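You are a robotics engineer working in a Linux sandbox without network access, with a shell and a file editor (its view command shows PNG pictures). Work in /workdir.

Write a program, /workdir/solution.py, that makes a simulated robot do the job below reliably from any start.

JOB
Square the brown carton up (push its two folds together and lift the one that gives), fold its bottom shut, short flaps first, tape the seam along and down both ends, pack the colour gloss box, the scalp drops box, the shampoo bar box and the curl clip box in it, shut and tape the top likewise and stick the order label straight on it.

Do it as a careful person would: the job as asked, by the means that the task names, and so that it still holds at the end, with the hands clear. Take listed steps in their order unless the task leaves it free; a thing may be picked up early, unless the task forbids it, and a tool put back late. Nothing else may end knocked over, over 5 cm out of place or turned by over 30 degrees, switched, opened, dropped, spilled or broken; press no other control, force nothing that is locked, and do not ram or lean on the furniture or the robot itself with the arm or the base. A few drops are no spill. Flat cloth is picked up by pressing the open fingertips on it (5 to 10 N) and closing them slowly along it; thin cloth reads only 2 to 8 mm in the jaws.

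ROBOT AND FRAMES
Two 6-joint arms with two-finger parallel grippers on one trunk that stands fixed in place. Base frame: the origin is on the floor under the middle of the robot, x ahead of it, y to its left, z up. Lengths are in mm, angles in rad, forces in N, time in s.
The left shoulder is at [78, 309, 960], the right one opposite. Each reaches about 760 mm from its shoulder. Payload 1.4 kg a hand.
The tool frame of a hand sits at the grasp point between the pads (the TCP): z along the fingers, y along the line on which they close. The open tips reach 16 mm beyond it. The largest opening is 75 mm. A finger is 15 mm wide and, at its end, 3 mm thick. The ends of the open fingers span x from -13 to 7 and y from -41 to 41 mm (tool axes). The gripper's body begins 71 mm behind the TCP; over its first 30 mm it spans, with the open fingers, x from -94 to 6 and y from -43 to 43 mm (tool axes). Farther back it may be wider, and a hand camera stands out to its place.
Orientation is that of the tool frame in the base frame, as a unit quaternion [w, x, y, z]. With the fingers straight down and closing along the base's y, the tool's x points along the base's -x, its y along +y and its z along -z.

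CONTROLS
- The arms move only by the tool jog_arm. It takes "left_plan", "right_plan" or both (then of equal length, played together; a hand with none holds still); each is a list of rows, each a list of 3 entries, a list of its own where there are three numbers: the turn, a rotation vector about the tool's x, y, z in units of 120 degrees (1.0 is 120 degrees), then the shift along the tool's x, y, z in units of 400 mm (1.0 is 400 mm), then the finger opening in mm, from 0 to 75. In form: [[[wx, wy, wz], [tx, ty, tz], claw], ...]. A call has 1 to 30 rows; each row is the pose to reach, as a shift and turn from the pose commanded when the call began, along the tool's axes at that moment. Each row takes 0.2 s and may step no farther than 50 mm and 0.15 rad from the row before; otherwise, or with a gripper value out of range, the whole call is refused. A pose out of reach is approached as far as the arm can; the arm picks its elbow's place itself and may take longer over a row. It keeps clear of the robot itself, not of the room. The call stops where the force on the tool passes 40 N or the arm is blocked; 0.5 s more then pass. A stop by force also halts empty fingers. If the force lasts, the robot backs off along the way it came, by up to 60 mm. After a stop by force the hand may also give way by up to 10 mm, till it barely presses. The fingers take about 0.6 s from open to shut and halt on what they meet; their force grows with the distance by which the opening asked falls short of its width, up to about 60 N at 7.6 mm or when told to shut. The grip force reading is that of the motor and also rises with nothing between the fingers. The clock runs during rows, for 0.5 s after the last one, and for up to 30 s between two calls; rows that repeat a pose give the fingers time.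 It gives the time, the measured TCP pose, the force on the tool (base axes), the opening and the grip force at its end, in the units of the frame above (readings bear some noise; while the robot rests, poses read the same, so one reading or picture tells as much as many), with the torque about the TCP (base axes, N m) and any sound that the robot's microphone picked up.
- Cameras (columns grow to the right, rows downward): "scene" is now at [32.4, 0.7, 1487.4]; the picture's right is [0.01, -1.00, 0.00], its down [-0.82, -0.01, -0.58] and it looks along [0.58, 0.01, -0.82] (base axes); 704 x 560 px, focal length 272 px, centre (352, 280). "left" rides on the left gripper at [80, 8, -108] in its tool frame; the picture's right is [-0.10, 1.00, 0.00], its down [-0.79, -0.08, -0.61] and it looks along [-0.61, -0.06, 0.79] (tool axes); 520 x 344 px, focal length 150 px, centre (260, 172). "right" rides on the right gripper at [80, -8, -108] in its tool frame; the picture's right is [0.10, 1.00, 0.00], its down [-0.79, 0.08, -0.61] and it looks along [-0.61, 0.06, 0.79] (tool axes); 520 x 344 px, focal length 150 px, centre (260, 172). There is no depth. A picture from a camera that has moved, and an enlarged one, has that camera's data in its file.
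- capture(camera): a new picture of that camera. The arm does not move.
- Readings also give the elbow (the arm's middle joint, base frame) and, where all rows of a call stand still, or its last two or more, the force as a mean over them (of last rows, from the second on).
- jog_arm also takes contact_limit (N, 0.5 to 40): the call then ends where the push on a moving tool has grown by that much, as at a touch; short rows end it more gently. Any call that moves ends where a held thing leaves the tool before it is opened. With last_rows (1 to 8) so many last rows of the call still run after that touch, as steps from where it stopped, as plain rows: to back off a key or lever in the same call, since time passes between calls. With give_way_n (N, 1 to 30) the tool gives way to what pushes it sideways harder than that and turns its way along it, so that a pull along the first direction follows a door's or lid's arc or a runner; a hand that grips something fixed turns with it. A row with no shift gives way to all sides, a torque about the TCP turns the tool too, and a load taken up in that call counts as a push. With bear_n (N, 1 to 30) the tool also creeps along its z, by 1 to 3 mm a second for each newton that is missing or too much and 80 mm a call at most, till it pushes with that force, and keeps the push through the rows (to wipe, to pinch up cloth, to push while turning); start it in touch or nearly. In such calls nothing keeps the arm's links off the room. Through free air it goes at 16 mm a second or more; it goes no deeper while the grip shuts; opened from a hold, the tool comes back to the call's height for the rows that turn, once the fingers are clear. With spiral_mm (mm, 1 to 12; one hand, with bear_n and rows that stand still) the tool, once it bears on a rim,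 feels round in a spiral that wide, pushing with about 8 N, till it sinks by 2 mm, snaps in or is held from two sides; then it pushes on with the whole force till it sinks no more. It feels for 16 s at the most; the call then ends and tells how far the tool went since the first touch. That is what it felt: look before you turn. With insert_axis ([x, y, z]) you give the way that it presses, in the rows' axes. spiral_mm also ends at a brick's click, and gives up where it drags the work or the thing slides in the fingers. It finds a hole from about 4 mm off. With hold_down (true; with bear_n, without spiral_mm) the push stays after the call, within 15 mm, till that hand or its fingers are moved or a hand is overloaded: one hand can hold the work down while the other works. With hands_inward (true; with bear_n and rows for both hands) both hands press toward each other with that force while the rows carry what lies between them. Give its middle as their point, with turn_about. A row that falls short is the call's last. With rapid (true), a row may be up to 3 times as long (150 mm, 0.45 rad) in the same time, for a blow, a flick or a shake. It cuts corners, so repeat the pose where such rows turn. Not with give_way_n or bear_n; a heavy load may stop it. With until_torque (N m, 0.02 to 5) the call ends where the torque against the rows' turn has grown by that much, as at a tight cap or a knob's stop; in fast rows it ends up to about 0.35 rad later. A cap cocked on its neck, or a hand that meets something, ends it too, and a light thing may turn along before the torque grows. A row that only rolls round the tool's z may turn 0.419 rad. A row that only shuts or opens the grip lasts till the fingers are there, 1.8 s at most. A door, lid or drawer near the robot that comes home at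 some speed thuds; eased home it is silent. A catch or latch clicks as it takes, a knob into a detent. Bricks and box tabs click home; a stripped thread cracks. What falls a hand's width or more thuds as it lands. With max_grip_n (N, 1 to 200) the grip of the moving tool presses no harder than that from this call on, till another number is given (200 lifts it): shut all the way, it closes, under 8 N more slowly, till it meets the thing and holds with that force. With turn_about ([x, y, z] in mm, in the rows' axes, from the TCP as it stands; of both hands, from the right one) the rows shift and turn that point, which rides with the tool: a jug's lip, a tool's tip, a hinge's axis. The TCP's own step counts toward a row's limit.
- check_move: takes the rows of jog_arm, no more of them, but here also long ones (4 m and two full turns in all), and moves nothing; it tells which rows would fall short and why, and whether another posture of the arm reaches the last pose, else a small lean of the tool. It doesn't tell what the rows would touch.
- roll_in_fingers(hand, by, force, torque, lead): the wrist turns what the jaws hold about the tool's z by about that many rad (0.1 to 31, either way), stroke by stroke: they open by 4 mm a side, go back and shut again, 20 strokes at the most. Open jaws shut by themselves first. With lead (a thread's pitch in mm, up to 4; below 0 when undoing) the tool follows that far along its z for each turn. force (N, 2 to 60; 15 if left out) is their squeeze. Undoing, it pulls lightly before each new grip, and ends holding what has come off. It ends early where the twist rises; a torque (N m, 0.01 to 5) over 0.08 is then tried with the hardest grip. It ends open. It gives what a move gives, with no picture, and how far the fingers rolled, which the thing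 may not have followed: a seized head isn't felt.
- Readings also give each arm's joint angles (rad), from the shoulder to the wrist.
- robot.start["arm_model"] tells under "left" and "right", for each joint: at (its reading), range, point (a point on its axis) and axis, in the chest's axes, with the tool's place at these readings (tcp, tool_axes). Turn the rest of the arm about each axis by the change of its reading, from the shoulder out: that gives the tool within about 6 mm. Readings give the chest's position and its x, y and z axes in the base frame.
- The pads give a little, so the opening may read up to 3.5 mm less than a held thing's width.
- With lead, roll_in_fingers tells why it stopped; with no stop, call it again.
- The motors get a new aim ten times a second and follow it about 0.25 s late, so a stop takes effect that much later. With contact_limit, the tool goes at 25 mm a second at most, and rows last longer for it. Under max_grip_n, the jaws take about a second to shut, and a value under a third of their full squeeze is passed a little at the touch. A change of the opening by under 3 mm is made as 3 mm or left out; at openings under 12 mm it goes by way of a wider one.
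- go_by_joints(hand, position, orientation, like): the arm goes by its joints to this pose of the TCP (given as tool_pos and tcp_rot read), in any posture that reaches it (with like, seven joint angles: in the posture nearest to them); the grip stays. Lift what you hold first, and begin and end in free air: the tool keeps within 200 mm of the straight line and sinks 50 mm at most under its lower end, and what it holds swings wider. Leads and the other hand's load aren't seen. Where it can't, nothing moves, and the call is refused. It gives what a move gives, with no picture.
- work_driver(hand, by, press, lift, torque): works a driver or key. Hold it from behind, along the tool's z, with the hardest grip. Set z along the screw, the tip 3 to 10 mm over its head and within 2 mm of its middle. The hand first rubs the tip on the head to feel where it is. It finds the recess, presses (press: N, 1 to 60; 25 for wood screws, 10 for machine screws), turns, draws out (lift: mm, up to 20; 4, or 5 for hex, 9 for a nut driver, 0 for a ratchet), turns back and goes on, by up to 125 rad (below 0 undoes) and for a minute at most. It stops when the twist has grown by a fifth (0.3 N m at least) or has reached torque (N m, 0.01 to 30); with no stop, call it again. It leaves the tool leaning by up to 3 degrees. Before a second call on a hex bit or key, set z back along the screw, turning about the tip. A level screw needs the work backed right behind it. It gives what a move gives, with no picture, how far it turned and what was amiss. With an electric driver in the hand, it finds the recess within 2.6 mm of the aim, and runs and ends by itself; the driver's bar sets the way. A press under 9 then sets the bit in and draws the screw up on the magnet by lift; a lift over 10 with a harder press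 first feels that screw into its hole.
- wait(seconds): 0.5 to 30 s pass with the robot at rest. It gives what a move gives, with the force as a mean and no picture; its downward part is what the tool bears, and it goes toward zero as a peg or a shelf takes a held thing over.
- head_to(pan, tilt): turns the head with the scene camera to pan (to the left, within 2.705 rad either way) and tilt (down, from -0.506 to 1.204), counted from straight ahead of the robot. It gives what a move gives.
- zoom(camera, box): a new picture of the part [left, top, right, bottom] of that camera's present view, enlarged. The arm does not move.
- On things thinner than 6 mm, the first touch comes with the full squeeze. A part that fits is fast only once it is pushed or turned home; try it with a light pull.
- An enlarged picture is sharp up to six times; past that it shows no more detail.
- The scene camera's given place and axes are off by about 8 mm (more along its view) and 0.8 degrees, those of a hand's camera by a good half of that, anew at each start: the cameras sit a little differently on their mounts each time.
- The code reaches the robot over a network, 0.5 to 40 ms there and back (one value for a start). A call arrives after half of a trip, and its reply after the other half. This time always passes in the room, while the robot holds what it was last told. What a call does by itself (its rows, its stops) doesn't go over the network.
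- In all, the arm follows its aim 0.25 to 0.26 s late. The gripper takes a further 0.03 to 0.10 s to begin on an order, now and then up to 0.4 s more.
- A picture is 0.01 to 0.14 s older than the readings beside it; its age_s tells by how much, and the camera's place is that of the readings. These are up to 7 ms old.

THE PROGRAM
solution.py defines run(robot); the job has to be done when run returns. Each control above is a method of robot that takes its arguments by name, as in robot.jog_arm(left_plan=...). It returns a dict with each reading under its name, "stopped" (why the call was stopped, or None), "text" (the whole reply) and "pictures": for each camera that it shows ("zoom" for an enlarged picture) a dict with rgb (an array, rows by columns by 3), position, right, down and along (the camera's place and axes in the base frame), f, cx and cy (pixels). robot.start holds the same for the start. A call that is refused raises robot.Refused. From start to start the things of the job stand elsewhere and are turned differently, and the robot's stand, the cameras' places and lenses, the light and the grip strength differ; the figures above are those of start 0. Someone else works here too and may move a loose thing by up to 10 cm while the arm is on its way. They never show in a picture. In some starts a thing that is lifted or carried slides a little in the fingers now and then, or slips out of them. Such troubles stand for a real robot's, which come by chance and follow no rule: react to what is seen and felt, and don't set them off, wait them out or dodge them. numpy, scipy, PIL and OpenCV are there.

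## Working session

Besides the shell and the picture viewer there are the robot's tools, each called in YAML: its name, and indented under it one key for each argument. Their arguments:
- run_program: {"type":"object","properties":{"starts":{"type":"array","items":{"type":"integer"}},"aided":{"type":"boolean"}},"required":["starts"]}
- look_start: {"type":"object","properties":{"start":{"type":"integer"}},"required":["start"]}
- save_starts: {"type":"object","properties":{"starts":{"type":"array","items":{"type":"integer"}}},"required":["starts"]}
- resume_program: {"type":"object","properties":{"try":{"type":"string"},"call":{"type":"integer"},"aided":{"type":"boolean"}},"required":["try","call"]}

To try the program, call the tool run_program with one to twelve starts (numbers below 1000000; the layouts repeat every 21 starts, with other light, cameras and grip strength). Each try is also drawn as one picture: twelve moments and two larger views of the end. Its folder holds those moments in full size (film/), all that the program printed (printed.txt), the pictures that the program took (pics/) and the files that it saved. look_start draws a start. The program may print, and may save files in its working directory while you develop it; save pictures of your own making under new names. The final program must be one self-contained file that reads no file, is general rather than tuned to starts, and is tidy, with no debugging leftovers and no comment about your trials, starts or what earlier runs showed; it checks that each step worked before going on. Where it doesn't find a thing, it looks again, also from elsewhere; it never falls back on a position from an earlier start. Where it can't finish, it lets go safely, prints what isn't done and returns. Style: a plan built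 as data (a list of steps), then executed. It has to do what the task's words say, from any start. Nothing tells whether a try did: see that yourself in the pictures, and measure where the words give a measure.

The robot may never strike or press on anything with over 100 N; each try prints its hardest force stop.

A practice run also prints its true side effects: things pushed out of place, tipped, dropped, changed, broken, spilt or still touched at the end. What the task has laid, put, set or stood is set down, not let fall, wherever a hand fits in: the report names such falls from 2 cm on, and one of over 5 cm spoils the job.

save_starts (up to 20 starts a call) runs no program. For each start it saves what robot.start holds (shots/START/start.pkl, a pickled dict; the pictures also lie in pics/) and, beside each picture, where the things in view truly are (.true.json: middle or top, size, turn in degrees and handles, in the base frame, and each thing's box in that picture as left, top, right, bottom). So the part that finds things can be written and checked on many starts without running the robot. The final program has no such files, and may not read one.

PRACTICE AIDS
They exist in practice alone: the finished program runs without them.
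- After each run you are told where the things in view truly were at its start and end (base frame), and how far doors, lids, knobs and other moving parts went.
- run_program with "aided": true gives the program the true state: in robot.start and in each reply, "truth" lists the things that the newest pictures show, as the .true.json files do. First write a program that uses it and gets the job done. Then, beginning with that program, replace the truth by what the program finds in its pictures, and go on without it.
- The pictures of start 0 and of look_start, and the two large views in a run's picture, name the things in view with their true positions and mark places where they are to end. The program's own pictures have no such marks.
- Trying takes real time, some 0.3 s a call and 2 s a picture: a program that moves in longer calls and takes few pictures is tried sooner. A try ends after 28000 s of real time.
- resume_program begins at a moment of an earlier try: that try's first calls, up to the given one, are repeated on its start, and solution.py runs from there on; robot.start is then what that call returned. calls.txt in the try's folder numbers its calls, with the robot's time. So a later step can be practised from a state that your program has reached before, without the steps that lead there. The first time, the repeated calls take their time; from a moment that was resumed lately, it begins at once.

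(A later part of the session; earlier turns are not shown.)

```bash
cd /workdir && tail -60 runs/084_start12/out.txt | cut -c1-220 && cat src/78_label.py
```

```text
cwd /workdir/runs/084_start12 ['2.54 times; it has an f, cx and cy of its own', 'arm_model', 'chest axes', 'chest position', 'head pan, tilt', 'left_elbow', 'left_force', 'left_grasp_force', 'left_joint angles', 'left_tc
  seen #983 [ 419.7 -150.5  789.8] psi=-75.7 ang=88.5 fb=90 ft=90 rb=90 rt=90 bb=90 bt=90 lb=90 lt=90 s=[0.49, 0.49] moved=[0. 0.] 0.0
  TRUE  #983 [ 424. -151.  790.] psi=-75.5 ang=88.5 lt=90 bt=90 ft=90 fb=90 rt=92 up=[ 0. -0.] n=9
   confirm [584.5  81.9  -0.3] 1.37
LABEL left 1.0 slant 0 cam -90 pitch 20
  round #993 t=1937.1 l tip=[542.7 102.2 814.9] e=[ 0.2 -0.  -0. ] re=[0.1 0.  0.1] w=28.1
   LAB [{'centre': [590.0, 80.0, 815.0], 'yaw': -90.0, 'tilt': 0, 'foot_top_z': [814.0, 816.0]}]
  shut #996 t=1939.1 l tip=[543.8 101.6 819.9] e=[ 1.1 -0.6  4.7] re=[-0.8 -1.   0.2] w=0.1
   LAB [{'centre': [591.0, 80.0, 822.0], 'yaw': -90.0, 'tilt': 1, 'foot_top_z': [815.0, 829.0]}]
  peel #998 t=1944.1 l tip=[493.8 102.3 928.4] e=[ 1.1 -0.2  3.2] re=[-0.4 -0.7  0.3] w=0.1
   LAB [{'centre': [534.0, 83.0, 907.0], 'yaw': -90.0, 'tilt': 33, 'foot_top_z': [879.0, 935.0]}]
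   confirm [580.3  96.1  -0.4] 0.5
Traceback (most recent call last):
  File "solution.py", line 2647, in run
    if not g.get('RETRY'): step(job, *args)
                           ~~~~^^^^^^^^^^^^
  File "solution.py", line 2695, in watched
    JOB.append(job); lay_label(job)
                     ~~~~~~~~~^^^^^
  File "solution.py", line 2377, in lay_label
    arm, (goal, pitch) = body.arms[hand], feasible(best_laying(job, hand, hold, carton), "lay the label")
                                          ~~~~~~~~^^^^^^^^^^^^^^^^^^^^^^^^^^^^^^^^^^^^^^^^^^^^^^^^^^^^^^^
  File "solution.py", line 1277, in feasible
    raise Failed(f"no way to {what}")
<run_path>.Failed: no way to lay the label



# ---------------------------------------------------------------- labelling

PINCH = vec(-42, 23, 0)
PITCHES = (0, 10, 20, 30)


def label_holds():
    """The ways to take the label by its faces, at a corner that stands off the feeder."""
    axes = [(side, frame(heading(-side * slant), y=up * EZ)) for side, slant, up in product((1, -1), (0, 15, 30, 45, 60), (1, -1))]
    return [Hold(PINCH * (1, side, 1) - R @ vec(-3, 0, TIP), R, 0, 28) for side, R in axes]


def pitched(label, pitch):
    """The label as it would point if it did not bend, with the held end pitched down so much."""
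    axes = label.axes @ rot(EY, pitch)
    return Solid(label.at(PINCH[0], 0, 0) - PINCH[0] * axes[:, 0], axes, label.size)


def label_places(carton, hold):
    """The label along the seam on either long flap, with the held corner at the carton's edge."""
    ways = unit(level(carton.along)) * [[1], [-1]]
    return [Solid(on_seam(carton, 0, 0.5) + 36 * np.sign(hold.p[1]) * np.cross(EZ, x), frame(EZ, x=x), vec(*KINDS[LABEL].size)) for x in ways]


def best_laying(job, hand, hold, carton):
    """The label's place on this carton and its pitch with which this hold lays it most easily; and the ease."""
    solids = job.solids("carton", LABEL) + carton.solids()
    return best_of([(pitch / 150, (place, pitch)) for place in label_places(carton, hold) for pitch in PITCHES],
                   lambda option: job.body.eases(hand, [(hold.on(pitched(*option), 0).moved(up * EZ), solids) for up in (8, 70)], True))


def plan_labelling(job):
    """The hand, its hold and pitch at the feeder, and where the carton is to stand; and the ease."""
    label, start, around = job.things[LABEL], job.carton, job.solids("carton", LABEL)
    stands = [(0, start)] + [(0.05 + abs(twist) / 400, start.placed(*job.work_spot, start.yaw + twist)) for twist in (20, 40, 60)]

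    def checks(option):
        hand, hold, pitch, there = option
        pick = hold.on(pitched(label, pitch))
        yield from job.body.eases(hand, [(way, around + there.solids()) for way in (pick, pick.moved(-45 * unit(level(pick.R[:, 2]))))], True)
        yield best_laying(job, hand, hold, there)[1]

    return best_of([(cost + pitch / 150, (hand, hold, pitch, there)) for hand, hold, pitch, (cost, there) in product(SIDE, label_holds(), PITCHES, stands)], checks)


def take_label(job):
    body, label = job.body, find(job, LABEL)
    hand, hold, pitch, there = feasible(plan_labelling(job), "take the label")
    log('LABEL', hand, np.sign(hold.p[1]), 'slant', round(azimuth(hold.R[:,2])), 'cam', round(azimuth(hold.R[:,0])), 'pitch', pitch)
    bring(job, there.centre[:2], there.yaw, 30)
    pick = hold.on(pitched(label, pitch))
    job.travel(exact=1, **{hand: pick.moved(-45 * unit(level(pick.R[:, 2])))})
    body.move(**{hand: pick}, step=10, exact=2, tag='round')
    body.move(**{hand: Way(grip=0.0)}, hold=6, tag='shut')
    body.move(**{hand: [Way(pick.p + label.axes @ shift) for shift in (vec(-20, 0, 30), vec(-50, 0, 110))]}, step=6, tag='peel')
    if KINDS[LABEL].confirm(place_of(label), [job.eyes.look("scene", label.centre, 300)], job.screens(LABEL)) is not None:
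        raise Failed("the label is still on the feeder")
    job.held, job.label_hold = Held(LABEL, hand, label, Solid(pick.p, pick.R, ZERO).local(pitched(label, pitch))), hold
    body.arms[hand].load = load_of(LABEL, job.held.seat)
    del job.things[LABEL]


def label_on_carton(job, near, sure):
    """The label as the head sees it on the carton near this place; None if it is not there."""
    kind = replace(KINDS[LABEL], foot=near.centre[2], sure=sure)
    found = kind.confirm(place_of(near), [job.eyes.look("scene", near.centre, 300)], [])
    log('   label', near.centre, round(near.yaw, 1), found, truth_of(job, LABEL), truth_of(job, 'brown carton'))
    return None if found is None else kind.at(*found)


def plan_pressing(job, hand, points):
    """The tool axes with which a hand presses on these points, clear of the other hand; and the ease."""
    other, solids = job.body.arms[OTHER[hand]], job.solids()

    def stations(h, R):
        return [(touching(point, -EZ, R), solids) if h == hand else (other.goal, TRUNK) for point in (points[0], points[-1])]

    R, ease = job.aim(stations, {hand: downward(48), other.hand: [other.goal.R]})
    return R.get(hand), ease


def press_on(job, hand, points):
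    """Press on one point after the other, and stay on the last."""
    R = feasible(plan_pressing(job, hand, points), "press the label down")
    job.travel(**{hand: touching(points[0], -EZ, R, -35)})
    job.body.move(**{hand: touching(points[0], -EZ, R, -8)}, exact=2, tag='near')
    job.body.move(**{hand: [touching(point, -EZ, R, push) for point in points for push in (-8, 0, 9, 9, 9, 0, -8)][:-2]}, hold=2, tag='pressed')


def lay_label(job):
    """Lay the label on the carton with its free end trailing, set it straight by sight, and let go while the other hand tacks it down."""
    carton = measure(job)
    if job.held is None:
        take_label(job)
        carton = job.carton
    body, hand, hold = job.body, job.held.hand, job.label_hold
    arm, (goal, pitch) = body.arms[hand], feasible(best_laying(job, hand, hold, carton), "lay the label")
    log('   lay pitch', pitch)

    def at(place, ahead=0, above=6):
        return hold.on(pitched(place, pitch), 0).moved(ahead * place.axes[:, 0] + above * EZ)

    job.travel(exact=1, **{hand: at(goal, 15 + pitch, 65 + pitch)})
    body.move(**{hand: [at(goal, 5 + pitch / 2, 30 + pitch / 2), at(goal)]}, step=5, exact=2, tag='laid')
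    aim = goal
    for _ in range(3):
        seen = label_on_carton(job, goal.moved(2 * EZ), 0.6)
        if seen is None or abs(goal.local(seen).centre[1]) < 4 and abs(goal.local(seen).yaw) < 2:
            break
        aim = aim.moved(-goal.local(seen).centre[1] * goal.axes[:, 1], -goal.local(seen).yaw)
        body.move(**{hand: at(aim)}, step=3, turn=2, exact=2)
    press_on(job, OTHER[hand], [goal.at(36, 0, 0)])
    body.move(**{hand: replace(at(aim, above=10), grip=12.0)}, hold=3)
    body.move(**{hand: arm.goal.moved(45 * (EZ / 4 - arm.goal.R[:, 2]))}, step=5, tag='out')
    job.held, job.things[LABEL], arm.load = None, goal, Load()
    body.move(**{OTHER[hand]: body.arms[OTHER[hand]].goal.moved(35 * EZ, ZERO)}, step=12)


def press_label(job):
    """Press the label down all over, from the tacked end on."""
    job.park()
    carton, label = measure(job), label_on_carton(job, job.things[LABEL], 0.7)
    if label is None:
        raise Failed("the label is not on the carton")
    points = [label.at(along, (-1)**k * aside, 0) for k, along in enumerate(range(48, -49, -16)) for aside in (-27, -9, 9, 27)]
    hand = max(SIDE, key=lambda hand: plan_pressing(job, hand, points)[1])
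    press_on(job, hand, points)
    job.body.move(**{hand: job.body.arms[hand].goal.moved(35 * EZ, ZERO)}, step=12)
    job.park()
    carton, label = measure(job), label_on_carton(job, label, 0.7)
    if label is None or abs(wrap(label.yaw - carton.yaw, 180)) > 6:
        raise Failed("the label is not straight on the carton")
```

```bash
cd /workdir && cat dev/x22.py && cat dev/harness.py && cat dev/mk.sh && wc -l src/*.py && cat src/80_plan.py
```

```text
_mv=Body.move
JOB=[]
def mv(self,*a,**k):
    ok=_mv(self,*a,**k)
    if JOB and k.get('tag') in ('round','shut','peel','pressed','out'):
        peek(JOB[0], self.left.tip if k['tag']!='pressed' else JOB[0].carton.centre+50*EZ, 280)
        log('   LAB', [{a:b for a,b in t.items() if a not in ('box','size','name')} for t in self.robot.truth if t['name']==LABEL])
    return ok
Body.move=mv
def watched(job):
    JOB.append(job); lay_label(job)
STEPS=[('tape3',tape,TOP),('lay',watched),('press',press_label)]

# ================================================================ development harness
import pickle, base64, time, traceback, json
np.set_printoptions(precision=1, suppress=True, linewidth=200)


def log(*a):
    with open('out.txt', 'a') as f: print(*a, file=f)


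class Proxy:
    def __init__(self, robot, n=0):
        self.r, self.n, self.start, self.Refused = robot, n, robot.start, robot.Refused
        self.truth = robot.start.get('truth'); self.read = {k: list(map(float, np.atleast_1d(v))) for k, v in robot.start.items() if k.startswith(('left_', 'right_'))}
    def __getattr__(self, name):
        f = getattr(self.r, name)
        def call(**k):
            self.n += 1
            out = f(**k)
            if 'left_tool_pos' in out: self.read = {k: list(map(float, np.atleast_1d(v))) for k, v in out.items() if k.startswith(('left_', 'right_'))}
            if name in ('capture', 'zoom'):
                self.truth = out.get('truth')
                with open('truth.jsonl', 'a') as g: g.write(json.dumps(dict(n=self.n, call=name, args=k, read=self.read, truth=self.truth)) + '\n')
            if out.get('stopped'): log('  STOP', self.n, out['stopped'])
            for line in out.get('text', '').split('\n'):
                if name != 'check_move' and any(w in line for w in ('leant', 'would meet', 'thud', 'click', 'crack', 'sound')): log('  TEXT', self.n, line[:200])
            return out
        return call
    def __reduce__(self): return (dict, ())


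_move = Body.move
def move(self, left=None, right=None, tag='', **k):
    for h, ws in (('left', left), ('right', right)):
        if ws is not None:
            last = self.arms[h].goal; m = 9
            for w in ws if isinstance(ws, list) else [ws]:
                last = w.after(last); m = min(m, self.arms[h].margin(last))
            if m < 0.04: log('  !! reach', tag, h, round(m, 2))
    ok = _move(self, left, right, **k)
    if tag:
        for h, ws in (('left', left), ('right', right)):
            a = self.arms[h]
            if ws is not None: log(f"  {tag} #{self.robot.n} t={self.last['t']} {h[0]} tip={a.tip} e={a.p - a.goal.p} re={np.degrees(rotvec(a.R @ a.goal.R.T))} w={a.width}")
    for h, ws in (('left', left), ('right', right)):
        a = self.arms[h]
        if ws is not None and not a.goal.force.any() and a.miss()[0] > (4.5 if k.get('exact') else 22):
            log(f"  ?? {tag} #{self.robot.n} {h[0]} e={a.p - a.goal.p} p={a.p} q={a.q.round(2).tolist()} dq={np.degrees(a.solve(a.goal) - a.q)} cmd={np.degrees(a.command - a.reading)} apart={apart(*[b.spheres(b.q, b.goal.grip) for b in self.arms.values()]):.0f} trunk={gaps(a.spheres(a.q, a.goal.grip), TRUNK).min():.0f}")
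    return ok
Body.move = move


_nodes = Router.nodes
def nodes(self):
    out = _nodes(self)
    if out is None: log('  no route', self.arm.hand, [(int(g.argmin()), round(float(g.min()))) for _, g in self.ends], len(self.retreats(self.start)), len(self.retreats(self.end)), self.start.round(2).tolist(), self.end.round(2).tolist())
    return out
Router.nodes = nodes


def project(pic, X):
    d = np.asarray(X, float) - pic["position"]
    z = d @ pic["along"]
    return np.stack([pic["cx"] + pic["f"] * (d @ pic["right"]) / z, pic["cy"] + pic["f"] * (d @ pic["down"]) / z], -1)


def peek(job, X, size, cam='scene'):
    """zoom picture round X"""
    robot = job.body.robot
    if cam != 'scene' or getattr(job, '_scene', None) is None:
        base = robot.capture(camera=cam)['pictures'][cam]
        base = dict(base, shape=base['rgb'].shape, rgb=None)
        if cam == 'scene': job._scene = base
    else: base = job._scene
    u, v = project(base, X); H, W = base['shape'][:2]
    w = min(W, size * base['f'] / ((np.array(X) - base['position']) @ base['along'])); h = w * H / W
    u = np.clip(u, w / 2, W - w / 2); v = np.clip(v, h / 2, H - h / 2)
    return robot.zoom(camera=cam, box=[int(u - w / 2), int(v - h / 2), int(u + w / 2), int(v + h / 2)])['pictures']['zoom']


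def true_carton(truth, prior):
    T = {t['name'].replace('brown carton', '').strip(): t for t in truth if t['name'].startswith('brown carton')}
    c = replace(prior, flaps=dict(prior.flaps))
    for w in ('right', 'left', 'back'):
        if w + ' wall' in T: c.angle = T[w + ' wall']['now'] if w != 'back' else 180 - T['back wall']['now']
    for (w, e) in c.flaps:
        k = f"{w} {'top' if e > 0 else 'bottom'} flap"
        if k in T: c.flaps[w, e] = T[k]['now']
    def at(x): return replace(c, centre=c.centre + x[:3], axes=Rotation.from_rotvec(x[3:] / 100).as_matrix() @ c.axes)
    def res(x):
        m = at(x); r = [x * 0.01]
        for w in WALLS:
            k = '' if w == 'front' else w + ' wall'
            if k in T: r.append(m.wall(w).centre - T[k]['centre'])
            for e in (-1, 1):
                k = f"{w} {'top' if e > 0 else 'bottom'} flap"
                if k in T: r.append(m.hinge(w, e)[0] - T[k]['pivot'])
        return np.concatenate(r)
    s = optimize.least_squares(res, np.zeros(6))
    return at(s.x), float(np.abs(s.fun).max()), T


def brief(c):
    return f"{c.centre} psi={c.yaw:.1f} ang={c.angle:.1f} " + ' '.join(f"{w[0]}{'bt'[e > 0]}={a:.0f}" for (w, e), a in c.flaps.items() if abs(a) > 2)


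def see(job, tag='', size=620, snap=True):
    if snap: peek(job, job.carton.centre, size)
    if not job.body.robot.truth: return
    c, err, T = true_carton(job.body.robot.truth, job.carton)
    up = c.axes[:, np.argmax(np.abs(c.axes[2]))]; up = up * np.sign(up[2])
    log(f"  TRUE {tag} #{job.body.robot.n} {c.centre} psi={c.yaw:.1f} ang={c.angle:.1f} " + ' '.join(f"{k[0]}{k.split()[1][0]}={t['now']:.0f}" for k, t in T.items() if 'flap' in k and abs(t['now']) > 2) + f" up={(up[:2]*57.3)} n={len(T)}")


_fit_carton = fit_carton
SCORES = []
def fit_carton(job, *a, **k):
    c, score = _fit_carton(job, *a, **k); SCORES.append(round(score, 2))
    return c, score


_measure = measure
def measure(job, *a, **k):
    was = job.carton; SCORES.clear()
    try: c = _measure(job, *a, **k)
    except Failed: log('  unseen', SCORES); see(job, snap=False); raise
    log(f"  seen #{job.body.robot.n} {brief(c)} s={SCORES} moved={c.centre[:2] - was.centre[:2]} {wrap(c.yaw - was.yaw):.1f}")
    see(job, snap=False)
    return c


def seat_truth(job, seat):
    t = truth_of(job, job.held.name)
    if t: log('      true', t, 'est', job.body.arms[job.held.hand].tool.bears(seat).centre, 'was', job.body.arms[job.held.hand].tool.bears(job.held.seat).centre)


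def truth_of(job, name):
    t = [t for t in job.body.robot.truth or [] if t['name'] == {GUN: 'red tape gun'}.get(name, name)]
    return t and (t[0]['centre'], t[0]['yaw'], t[0]['tilt'])


def recorded(name):
    f = globals()[name]
    def g(job, *a, **k):
        if isinstance(job.body.robot.r, object) and hasattr(job.body.robot.r, 'zoom'):
            last = job.body.last; job.body.last = {k: v for k, v in last.items() if k not in ('pictures', 'truth', 'arm_model', 'text')}
            with open('cases.txt', 'a') as out: out.write(base64.b64encode(pickle.dumps((name, job.body.robot.n, freeze((job, a, k))))).decode() + '\n')
            job.body.last = last
        return f(job, *a, **k)
    globals()[name] = g


for _name in ('measure', 'find', 'seen_from', 'reseat'): recorded(_name)


def run(robot):
    g = globals()
    first = 0
    log('cwd', __import__('os').getcwd(), sorted(robot.start)[:30])
    if g.get('STATE'):
        first, n, job = pickle.loads(base64.b64decode(STATE))
        job = thaw(job); job.body.robot = Proxy(robot, n)
    else:
        job = Job(Proxy(robot))
    names = [s[0] for s in STEPS]
    if isinstance(first, str): first = names.index(first) + 1
    for name, step, *args in STEPS[first:]:
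        t0 = time.process_time()
        try:
            if not g.get('RETRY'): step(job, *args)
            elif not attempt(job, Step(name, step, tuple(args))): print('failed in', name); return
        except Exception:
            log(traceback.format_exc()[-700:]); print('failed in', name); return
        log(f"== {name} done #{job.body.robot.n} t={job.body.last['t']} cpu={time.process_time() - t0:.1f}")
        job.body.last = {k: v for k, v in job.body.last.items() if k not in ('pictures', 'truth', 'arm_model')}
        with open(f'state_{name}.txt', 'w') as f:
            f.write(f"{job.body.robot.n} " + base64.b64encode(pickle.dumps((name, job.body.robot.n, freeze(job)))).decode())


def freeze(o):
    if isinstance(o, Proxy): return None
    if isinstance(o, Eyes): return ('__obj__', 'Eyes', freeze(dict(mounts=o.mounts, whole={k: replace(p, rgb=p.rgb.shape, hidden=None) for k, p in o.whole.items()})))
    if isinstance(o, np.ndarray): return ('__array__', o.tolist(), o.shape, str(o.dtype))
    if isinstance(o, dict): return {k: freeze(v) for k, v in o.items()}
    if isinstance(o, list): return [freeze(v) for v in o]
    if isinstance(o, tuple): return tuple(freeze(v) for v in o)
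    if isinstance(o, np.generic): return o.item()
    if isinstance(o, type({}.keys())): return list(o)
    if type(o).__name__ in globals() and hasattr(o, '__dict__'): return ('__obj__', type(o).__name__, freeze(vars(o)))
    return o


def thaw(o):
    if isinstance(o, tuple) and o and isinstance(o[0], str) and o[0] == '__array__': return np.array(o[1], o[3]).reshape(o[2])
    if isinstance(o, tuple) and o and isinstance(o[0], str) and o[0] == '__obj__':
        x = object.__new__(globals()[o[1]]); x.__dict__.update(thaw(o[2]))
        if isinstance(x, Picture): x.rgb = np.zeros(x.rgb, np.uint8)
        if isinstance(x, Job) and hasattr(x, 'eyes'): x.eyes.body = x.body
        if isinstance(x, Body): x.left, x.right = x.arms['left'], x.arms['right']
        return x
    if isinstance(o, dict): return {k: thaw(v) for k, v in o.items()}
    if isinstance(o, list): return [thaw(v) for v in o]
    if isinstance(o, tuple): return tuple(thaw(v) for v in o)
    return o



#!/bin/bash
# mk.sh experiment.py [run step] : solution.py = src/* + harness + experiment (+ the state after that step of that run)
cd /workdir
cat src/[1-8]*.py dev/harness.py $1 > solution.py
if [ -n "$2" ]; then d=$(ls -d runs/$2*); read n s < $d/state_$3.txt; echo "STATE='$s'" >> solution.py; echo "resume $(basename $d) call $n: $(grep "^$n " $d/calls.txt)"; fi
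python3 -m py_compile solution.py; date
   187 src/10_geometry.py
   450 src/20_arms.py
    94 src/30_things.py
   208 src/40_eyes.py
   241 src/45_fit.py
   223 src/60_job.py
    71 src/62_survey.py
   239 src/64_carry.py
   276 src/70_carton.py
   152 src/72_flaps.py
   104 src/74_tape.py
    33 src/76_pack.py
   134 src/78_label.py
    65 src/80_plan.py
  2477 total


# ---------------------------------------------------------------- the plan

ATTEMPTS = 4


@dataclass
class Step:
    what: str
    do: callable
    args: tuple = ()


PLAN = [Step("look the table over", survey),
        Step("make room for the carton", make_room),
        Step("square the carton up", square_up),
        Step("fold the bottom's short flaps", fold_short, (BOTTOM,)),
        Step("fold the bottom's long flaps", fold_long, (BOTTOM,)),
        Step("tape the bottom over one end", tape, (BOTTOM,)),
        Step("tape the bottom over the other end", tape, (BOTTOM,)),
        Step("turn the carton upright", turn_upright),
        *(Step(f"pack the {name}", pack, (name,)) for name in BOXES),
        Step("put the tape gun back", return_gun)]


def let_go(job):
    """After a mishap: stop pushing, let go of what should not be held, put back what is, and take the hands away."""
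    body = job.body
    for arm in body.arms.values():
        arm.goal = Way(arm.p, arm.R, arm.goal.grip, ZERO, ZERO)
    if job.held and body.arms[job.held.hand].width < 3:
        note_fall(job)
    body.move(**{h: Way(grip=min(arm.width + 30, OPEN) if job.idle(h) and not arm.goal.grip and arm.width > 1 else None) for h, arm in body.arms.items()},
              hold=3)
    with suppress(Failed):
        job.park(*filter(job.idle, SIDE))
    if job.held:
        put(job, job.held.origin)
    job.park()


def attempt(job, step):
    """Whether the step was done; after a mishap it is begun again from a new look."""
    for _ in range(ATTEMPTS):
        try:
            step.do(job, *step.args)
            return True
        except (Failed, job.body.robot.Refused) as mishap:
            print(f"{step.what}: {mishap}")
            log('MISHAP', step.what, mishap, '#', job.body.robot.n)
        for _ in range(2):
            with suppress(Failed, job.body.robot.Refused):
                let_go(job)
                break
    return False


def run(robot):
    job = Job(robot)
    for k, step in enumerate(PLAN):
        if not attempt(job, step):
            print("Not done: " + "; ".join(left.what for left in PLAN[k:]) + ".")
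            return
    print("The carton is packed, taped and labelled.")
```

```bash
cd /workdir && cat src/10_geometry.py src/30_things.py
```

```text
"""Makes up a flat carton, packs four boxes in it, tapes it shut and labels it.

Lengths are in mm, forces in N, and angles in degrees except those of the joints.
"""
from contextlib import suppress
from dataclasses import dataclass, field, replace
from functools import cached_property, lru_cache
from itertools import combinations, product

import cv2
import numpy as np
from scipy import ndimage, optimize, sparse
from scipy.spatial.transform import Rotation

# ---------------------------------------------------------------- geometry

EX, EY, EZ = np.eye(3)
ZERO = np.zeros(3)


class Failed(Exception):
    """A step did not come out as it should."""


def vec(*values):
    return np.array(values, float)


def grid(*ranges):
    return [vec(*values) for values in product(*(np.arange(*limits) for limits in ranges))]


def norm(v):
    return float(np.linalg.norm(v))


def unit(v):
    return np.asarray(v, float) / norm(v)


def sin(degrees):
    return np.sin(np.radians(degrees))


def cos(degrees):
    return np.cos(np.radians(degrees))


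def heading(degrees):
    return vec(cos(degrees), sin(degrees), 0)


def azimuth(v):
    return float(np.degrees(np.arctan2(v[1], v[0])))


def wrap(degrees, period=360):
    return (degrees + period / 2) % period - period / 2


def level(v):
    return vec(v[0], v[1], 0)


def rot(axis, degrees):
    return Rotation.from_rotvec(unit(axis) * np.radians(degrees)).as_matrix()


def rotvec(R):
    return Rotation.from_matrix(R).as_rotvec()


def turned(v):
    return Rotation.from_rotvec(v).as_matrix()


def frame(z, x=None, y=None):
    """Axes with the given z, and x or y as near to the given one as can be."""
    z = unit(z)
    if x is None:
        x = np.cross(y, z)
    x = unit(x - z * (z @ x))
    return np.column_stack([x, np.cross(z, x), z])


@dataclass
class Solid:
    """A box in space: its middle, its axes as columns, and its size along them."""
    centre: np.ndarray
    axes: np.ndarray
    size: np.ndarray

    def at(self, x, y, z):
        return self.centre + self.axes @ vec(x, y, z)

    @property
    def yaw(self):
        return azimuth(self.axes[:, 0])

    def bears(self, part):
        """A solid given in this one's axes, as it is in space."""
        return replace(part, centre=self.at(*part.centre), axes=self.axes @ part.axes)

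    def local(self, other):
        """A solid as it is in this one's axes."""
        return replace(other, centre=(other.centre - self.centre) @ self.axes, axes=self.axes.T @ other.axes)

    def moved(self, shift, twist=0.0):
        return replace(self, centre=self.centre + shift, axes=rot(EZ, twist) @ self.axes)

    def corners(self):
        return self.centre + np.array(list(product((-0.5, 0.5), repeat=3))) * self.size @ self.axes.T

    def edges(self, eye=None):
        """The two ends of each edge, in its own axes."""
        corners = np.array(list(product((-0.5, 0.5), repeat=3))) * self.size
        return np.array([(corners[i], corners[i | bit]) for bit in (4, 2, 1) for i in range(8) if not i & bit])

    def slabs(self):
        """The normals of its pairs of faces, and their distances from the middle."""
        return self.axes.T, self.size / 2

    def outline(self):
        """Points along the edges, as spheres of no size."""
        points = np.concatenate([np.linspace(a, b, int(norm(b - a) / 20) + 2) for a, b in Solid.edges(self)])
        return np.column_stack([self.centre + points @ self.axes.T, np.zeros(len(points))])

    def hides(self, eye, points):
        normals, halves = self.slabs()
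        start, run = normals @ (eye - self.centre), (points - eye) @ normals.T + 1e-9
        crossings = np.sort([(side * np.maximum(halves - 0.3, 0) - start) / run for side in (-1, 1)], axis=0)
        return crossings[0].max(1).clip(0) < crossings[1].min(1).clip(None, 1)


class Drum(Solid):
    """A cylinder along its z."""

    def edges(self, eye=EX):
        """Its rims, and its two flanks as they show from the eye."""
        local, (radius, _, half) = (eye - self.centre) @ self.axes, self.size / 2
        spread = np.degrees(np.arccos(min(radius / max(norm(local[:2]), 1), 1)))
        flanks = [[radius * heading(azimuth(local) + side * spread) + z * EZ for z in (-half, half)] for side in (-1, 1)]
        return np.array(flanks + [[radius * heading(a + b) + z * EZ for b in (-6, 6)] for a in range(0, 360, 12) for z in (-half, half)])

    def slabs(self):
        normals = np.array([EZ] + [heading(a) for a in range(0, 180, 20)])
        return normals @ self.axes.T, np.r_[self.size[2], np.full(9, 0.98 * self.size[0])] / 2


def place_of(thing):
    return vec(*thing.centre[:2], thing.yaw)


def standing(x, y, floor, yaw, size):
    return Solid(vec(x, y, floor + size[2] / 2), rot(EZ, yaw), vec(*size))


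def gaps(spheres, solids):
    """Distance of each sphere (x, y, z, radius) from the nearest of the solids."""
    centres, axes, sizes = (np.array([getattr(s, k) for s in solids]) for k in ("centre", "axes", "size"))
    d = np.abs((spheres[None, :, :3] - centres[:, None]) @ axes) - sizes[:, None] / 2
    return (np.linalg.norm(np.maximum(d, 0), axis=2) + np.minimum(d.max(2), 0)).min(0) - spheres[:, 3]


def clearance(solids, others):
    return float(gaps(np.vstack([solid.outline() for solid in solids]), others).min())


def best_of(options, checks, enough=np.inf):
    """The best of some (cost, option) pairs, and its ease: the least that its checks give, 1 at most. An option is worth its ease less its cost.

    The checks are drawn one by one, and no more of them once the option cannot win; the first option that is easy enough ends the search.
    """
    best, easy, worth = None, -np.inf, -np.inf
    for cost, option in sorted(options, key=lambda pair: pair[0]):
        if 1 - cost <= worth or easy >= enough:
            break
        ease = 1.0
        for value in checks(option):
            ease = min(ease, value)
            if ease - cost <= worth:
                break
        else:
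            best, easy, worth = option, ease, ease - cost
    return best, easy


# ---------------------------------------------------------------- the things of the job

TABLE = 740.0
LENGTH, WIDTH, HEIGHT, BOARD, FLAP = 220.0, 150.0, 96.0, 3.5, 76.0
WALLS = ("front", "right", "back", "left")
LONG, SHORT = WALLS[::2], WALLS[1::2]
BOTTOM, TOP = -1, 1
BOXES = {"colour gloss box": (36, 125, 36), "scalp drops box": (36, 100, 36), "shampoo bar box": (50, 70, 30), "curl clip box": (45, 65, 25)}
LABEL = "order label"
TRUNK = [standing(0, 0, 0, 0, (100, 100, 1550)), standing(10, 0, 832, 0, (304, 864, 29))]


@dataclass
class Carton:
    """Its axes run along the front wall from right to left, from front to back, and from bottom to top.

    The angle between its walls is 2 when it is flat; a flap's angle is 0 in line with its wall and 90 when shut.
    """
    centre: np.ndarray
    axes: np.ndarray
    angle: float = 90.0
    flaps: dict = field(default_factory=lambda: dict.fromkeys(product(WALLS, (BOTTOM, TOP)), 0.0))
    goods: dict = field(default_factory=dict)

    @property
    def shell(self):
        return Solid(self.centre, self.axes, vec(LENGTH, WIDTH, HEIGHT))

    @property
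    def along(self):
        return self.axes[:, 0]

    @property
    def yaw(self):
        return azimuth(self.along)

    def creases(self):
        """The middles of the four creases between the walls, from the front wall's left end round."""
        long, short = LENGTH * self.along, WIDTH * (sin(self.angle) * self.axes[:, 1] - cos(self.angle) * self.along)
        return [self.centre + (i * long + j * short) / 2 for i, j in ((1, -1), (-1, -1), (-1, 1), (1, 1))]

    def wall(self, name):
        """A wall, with its x along it, its y inward and its z toward the top."""
        k = WALLS.index(name)
        a, b = (self.creases() * 2)[k:k + 2]
        axes = frame(self.axes[:, 2], x=a - b)
        return Solid((a + b) / 2 - axes[:, 1] * BOARD / 2, axes, vec(norm(a - b), BOARD, HEIGHT - (0, 8)[k % 2]))

    def hinge(self, name, end):
        """The middle of a flap's crease, the way its wall runs on from there, and the way inward."""
        wall = self.wall(name)
        return wall.at(0, 0, end * wall.size[2] / 2), end * wall.axes[:, 2], wall.axes[:, 1]

    def on_flap(self, name, end, angle, radius, off=0.0):
        """A point so far from a flap's crease and so far off its outer face, with the flap at this angle."""
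        point, on, inward = self.hinge(name, end)
        return point + radius * (cos(angle) * on + sin(angle) * inward) + (BOARD / 2 + off) * (sin(angle) * on - cos(angle) * inward)

    def flap(self, name, end):
        wall, point = self.wall(name), self.hinge(name, end)[0]
        middle = self.on_flap(name, end, self.flaps[name, end], FLAP / 2, -BOARD / 2)
        return Solid(middle, frame(middle - point, x=wall.axes[:, 0]), vec(wall.size[0] - 4, BOARD, FLAP))

    def solids(self):
        return [self.wall(name) for name in WALLS] + [self.flap(*key) for key in self.flaps]

    def holds(self, thing):
        return self.axes[2, 2] > 0.9 and bool((np.abs(self.shell.local(thing).centre[:2]) < self.shell.size[:2] / 2).all())

    def floor(self):
        return min(solid.corners()[:, 2].min() for solid in self.solids())

    def put(self, xy, axes=None, **changes):
        """The same carton at rest on the table somewhere else."""
        there = replace(self, centre=vec(xy[0], xy[1], 0), axes=self.axes if axes is None else axes, **changes)
        return replace(there, centre=there.centre + (TABLE - there.floor()) * EZ)

    def placed(self, x, y, yaw, **changes):
        return self.put((x, y), rot(EZ, yaw - self.yaw) @ self.axes, **changes)

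    def folded(self, names, end, angle):
        return replace(self, flaps={**self.flaps, **{(name, end): angle for name in names}})

    def sheared(self, angle):
        """At another angle, with the front wall where it is."""
        there = replace(self, angle=angle)
        return replace(there, centre=self.centre + self.creases()[0] - there.creases()[0])


# The tape gun, in its own axes: from the handle to the roller, toward the blade's side, and up as it lies.
GUN, GUN_WEIGHT, GUN_MASS_CENTRE = "tape gun", 4.5, vec(18, -2, -2)
HANDLE, ROLL, ROLLER = vec(-50, -17.5, -4), vec(36, 10, -2), vec(141.5, -49.5, -2)
GUN_SPHERES = np.array([(u, -17.5, -2, 18) for u in range(-140, -30, 22)] + [(*(ROLL + 30 * heading(a)), 33) for a in range(0, 360, 60)]
                       + [(141.5, -49.5, n, 13) for n in (-16, 0, 16)] + [(100, -30, -18, 18), (122, -35, -14, 17), (122, -32, 12, 15)])
```

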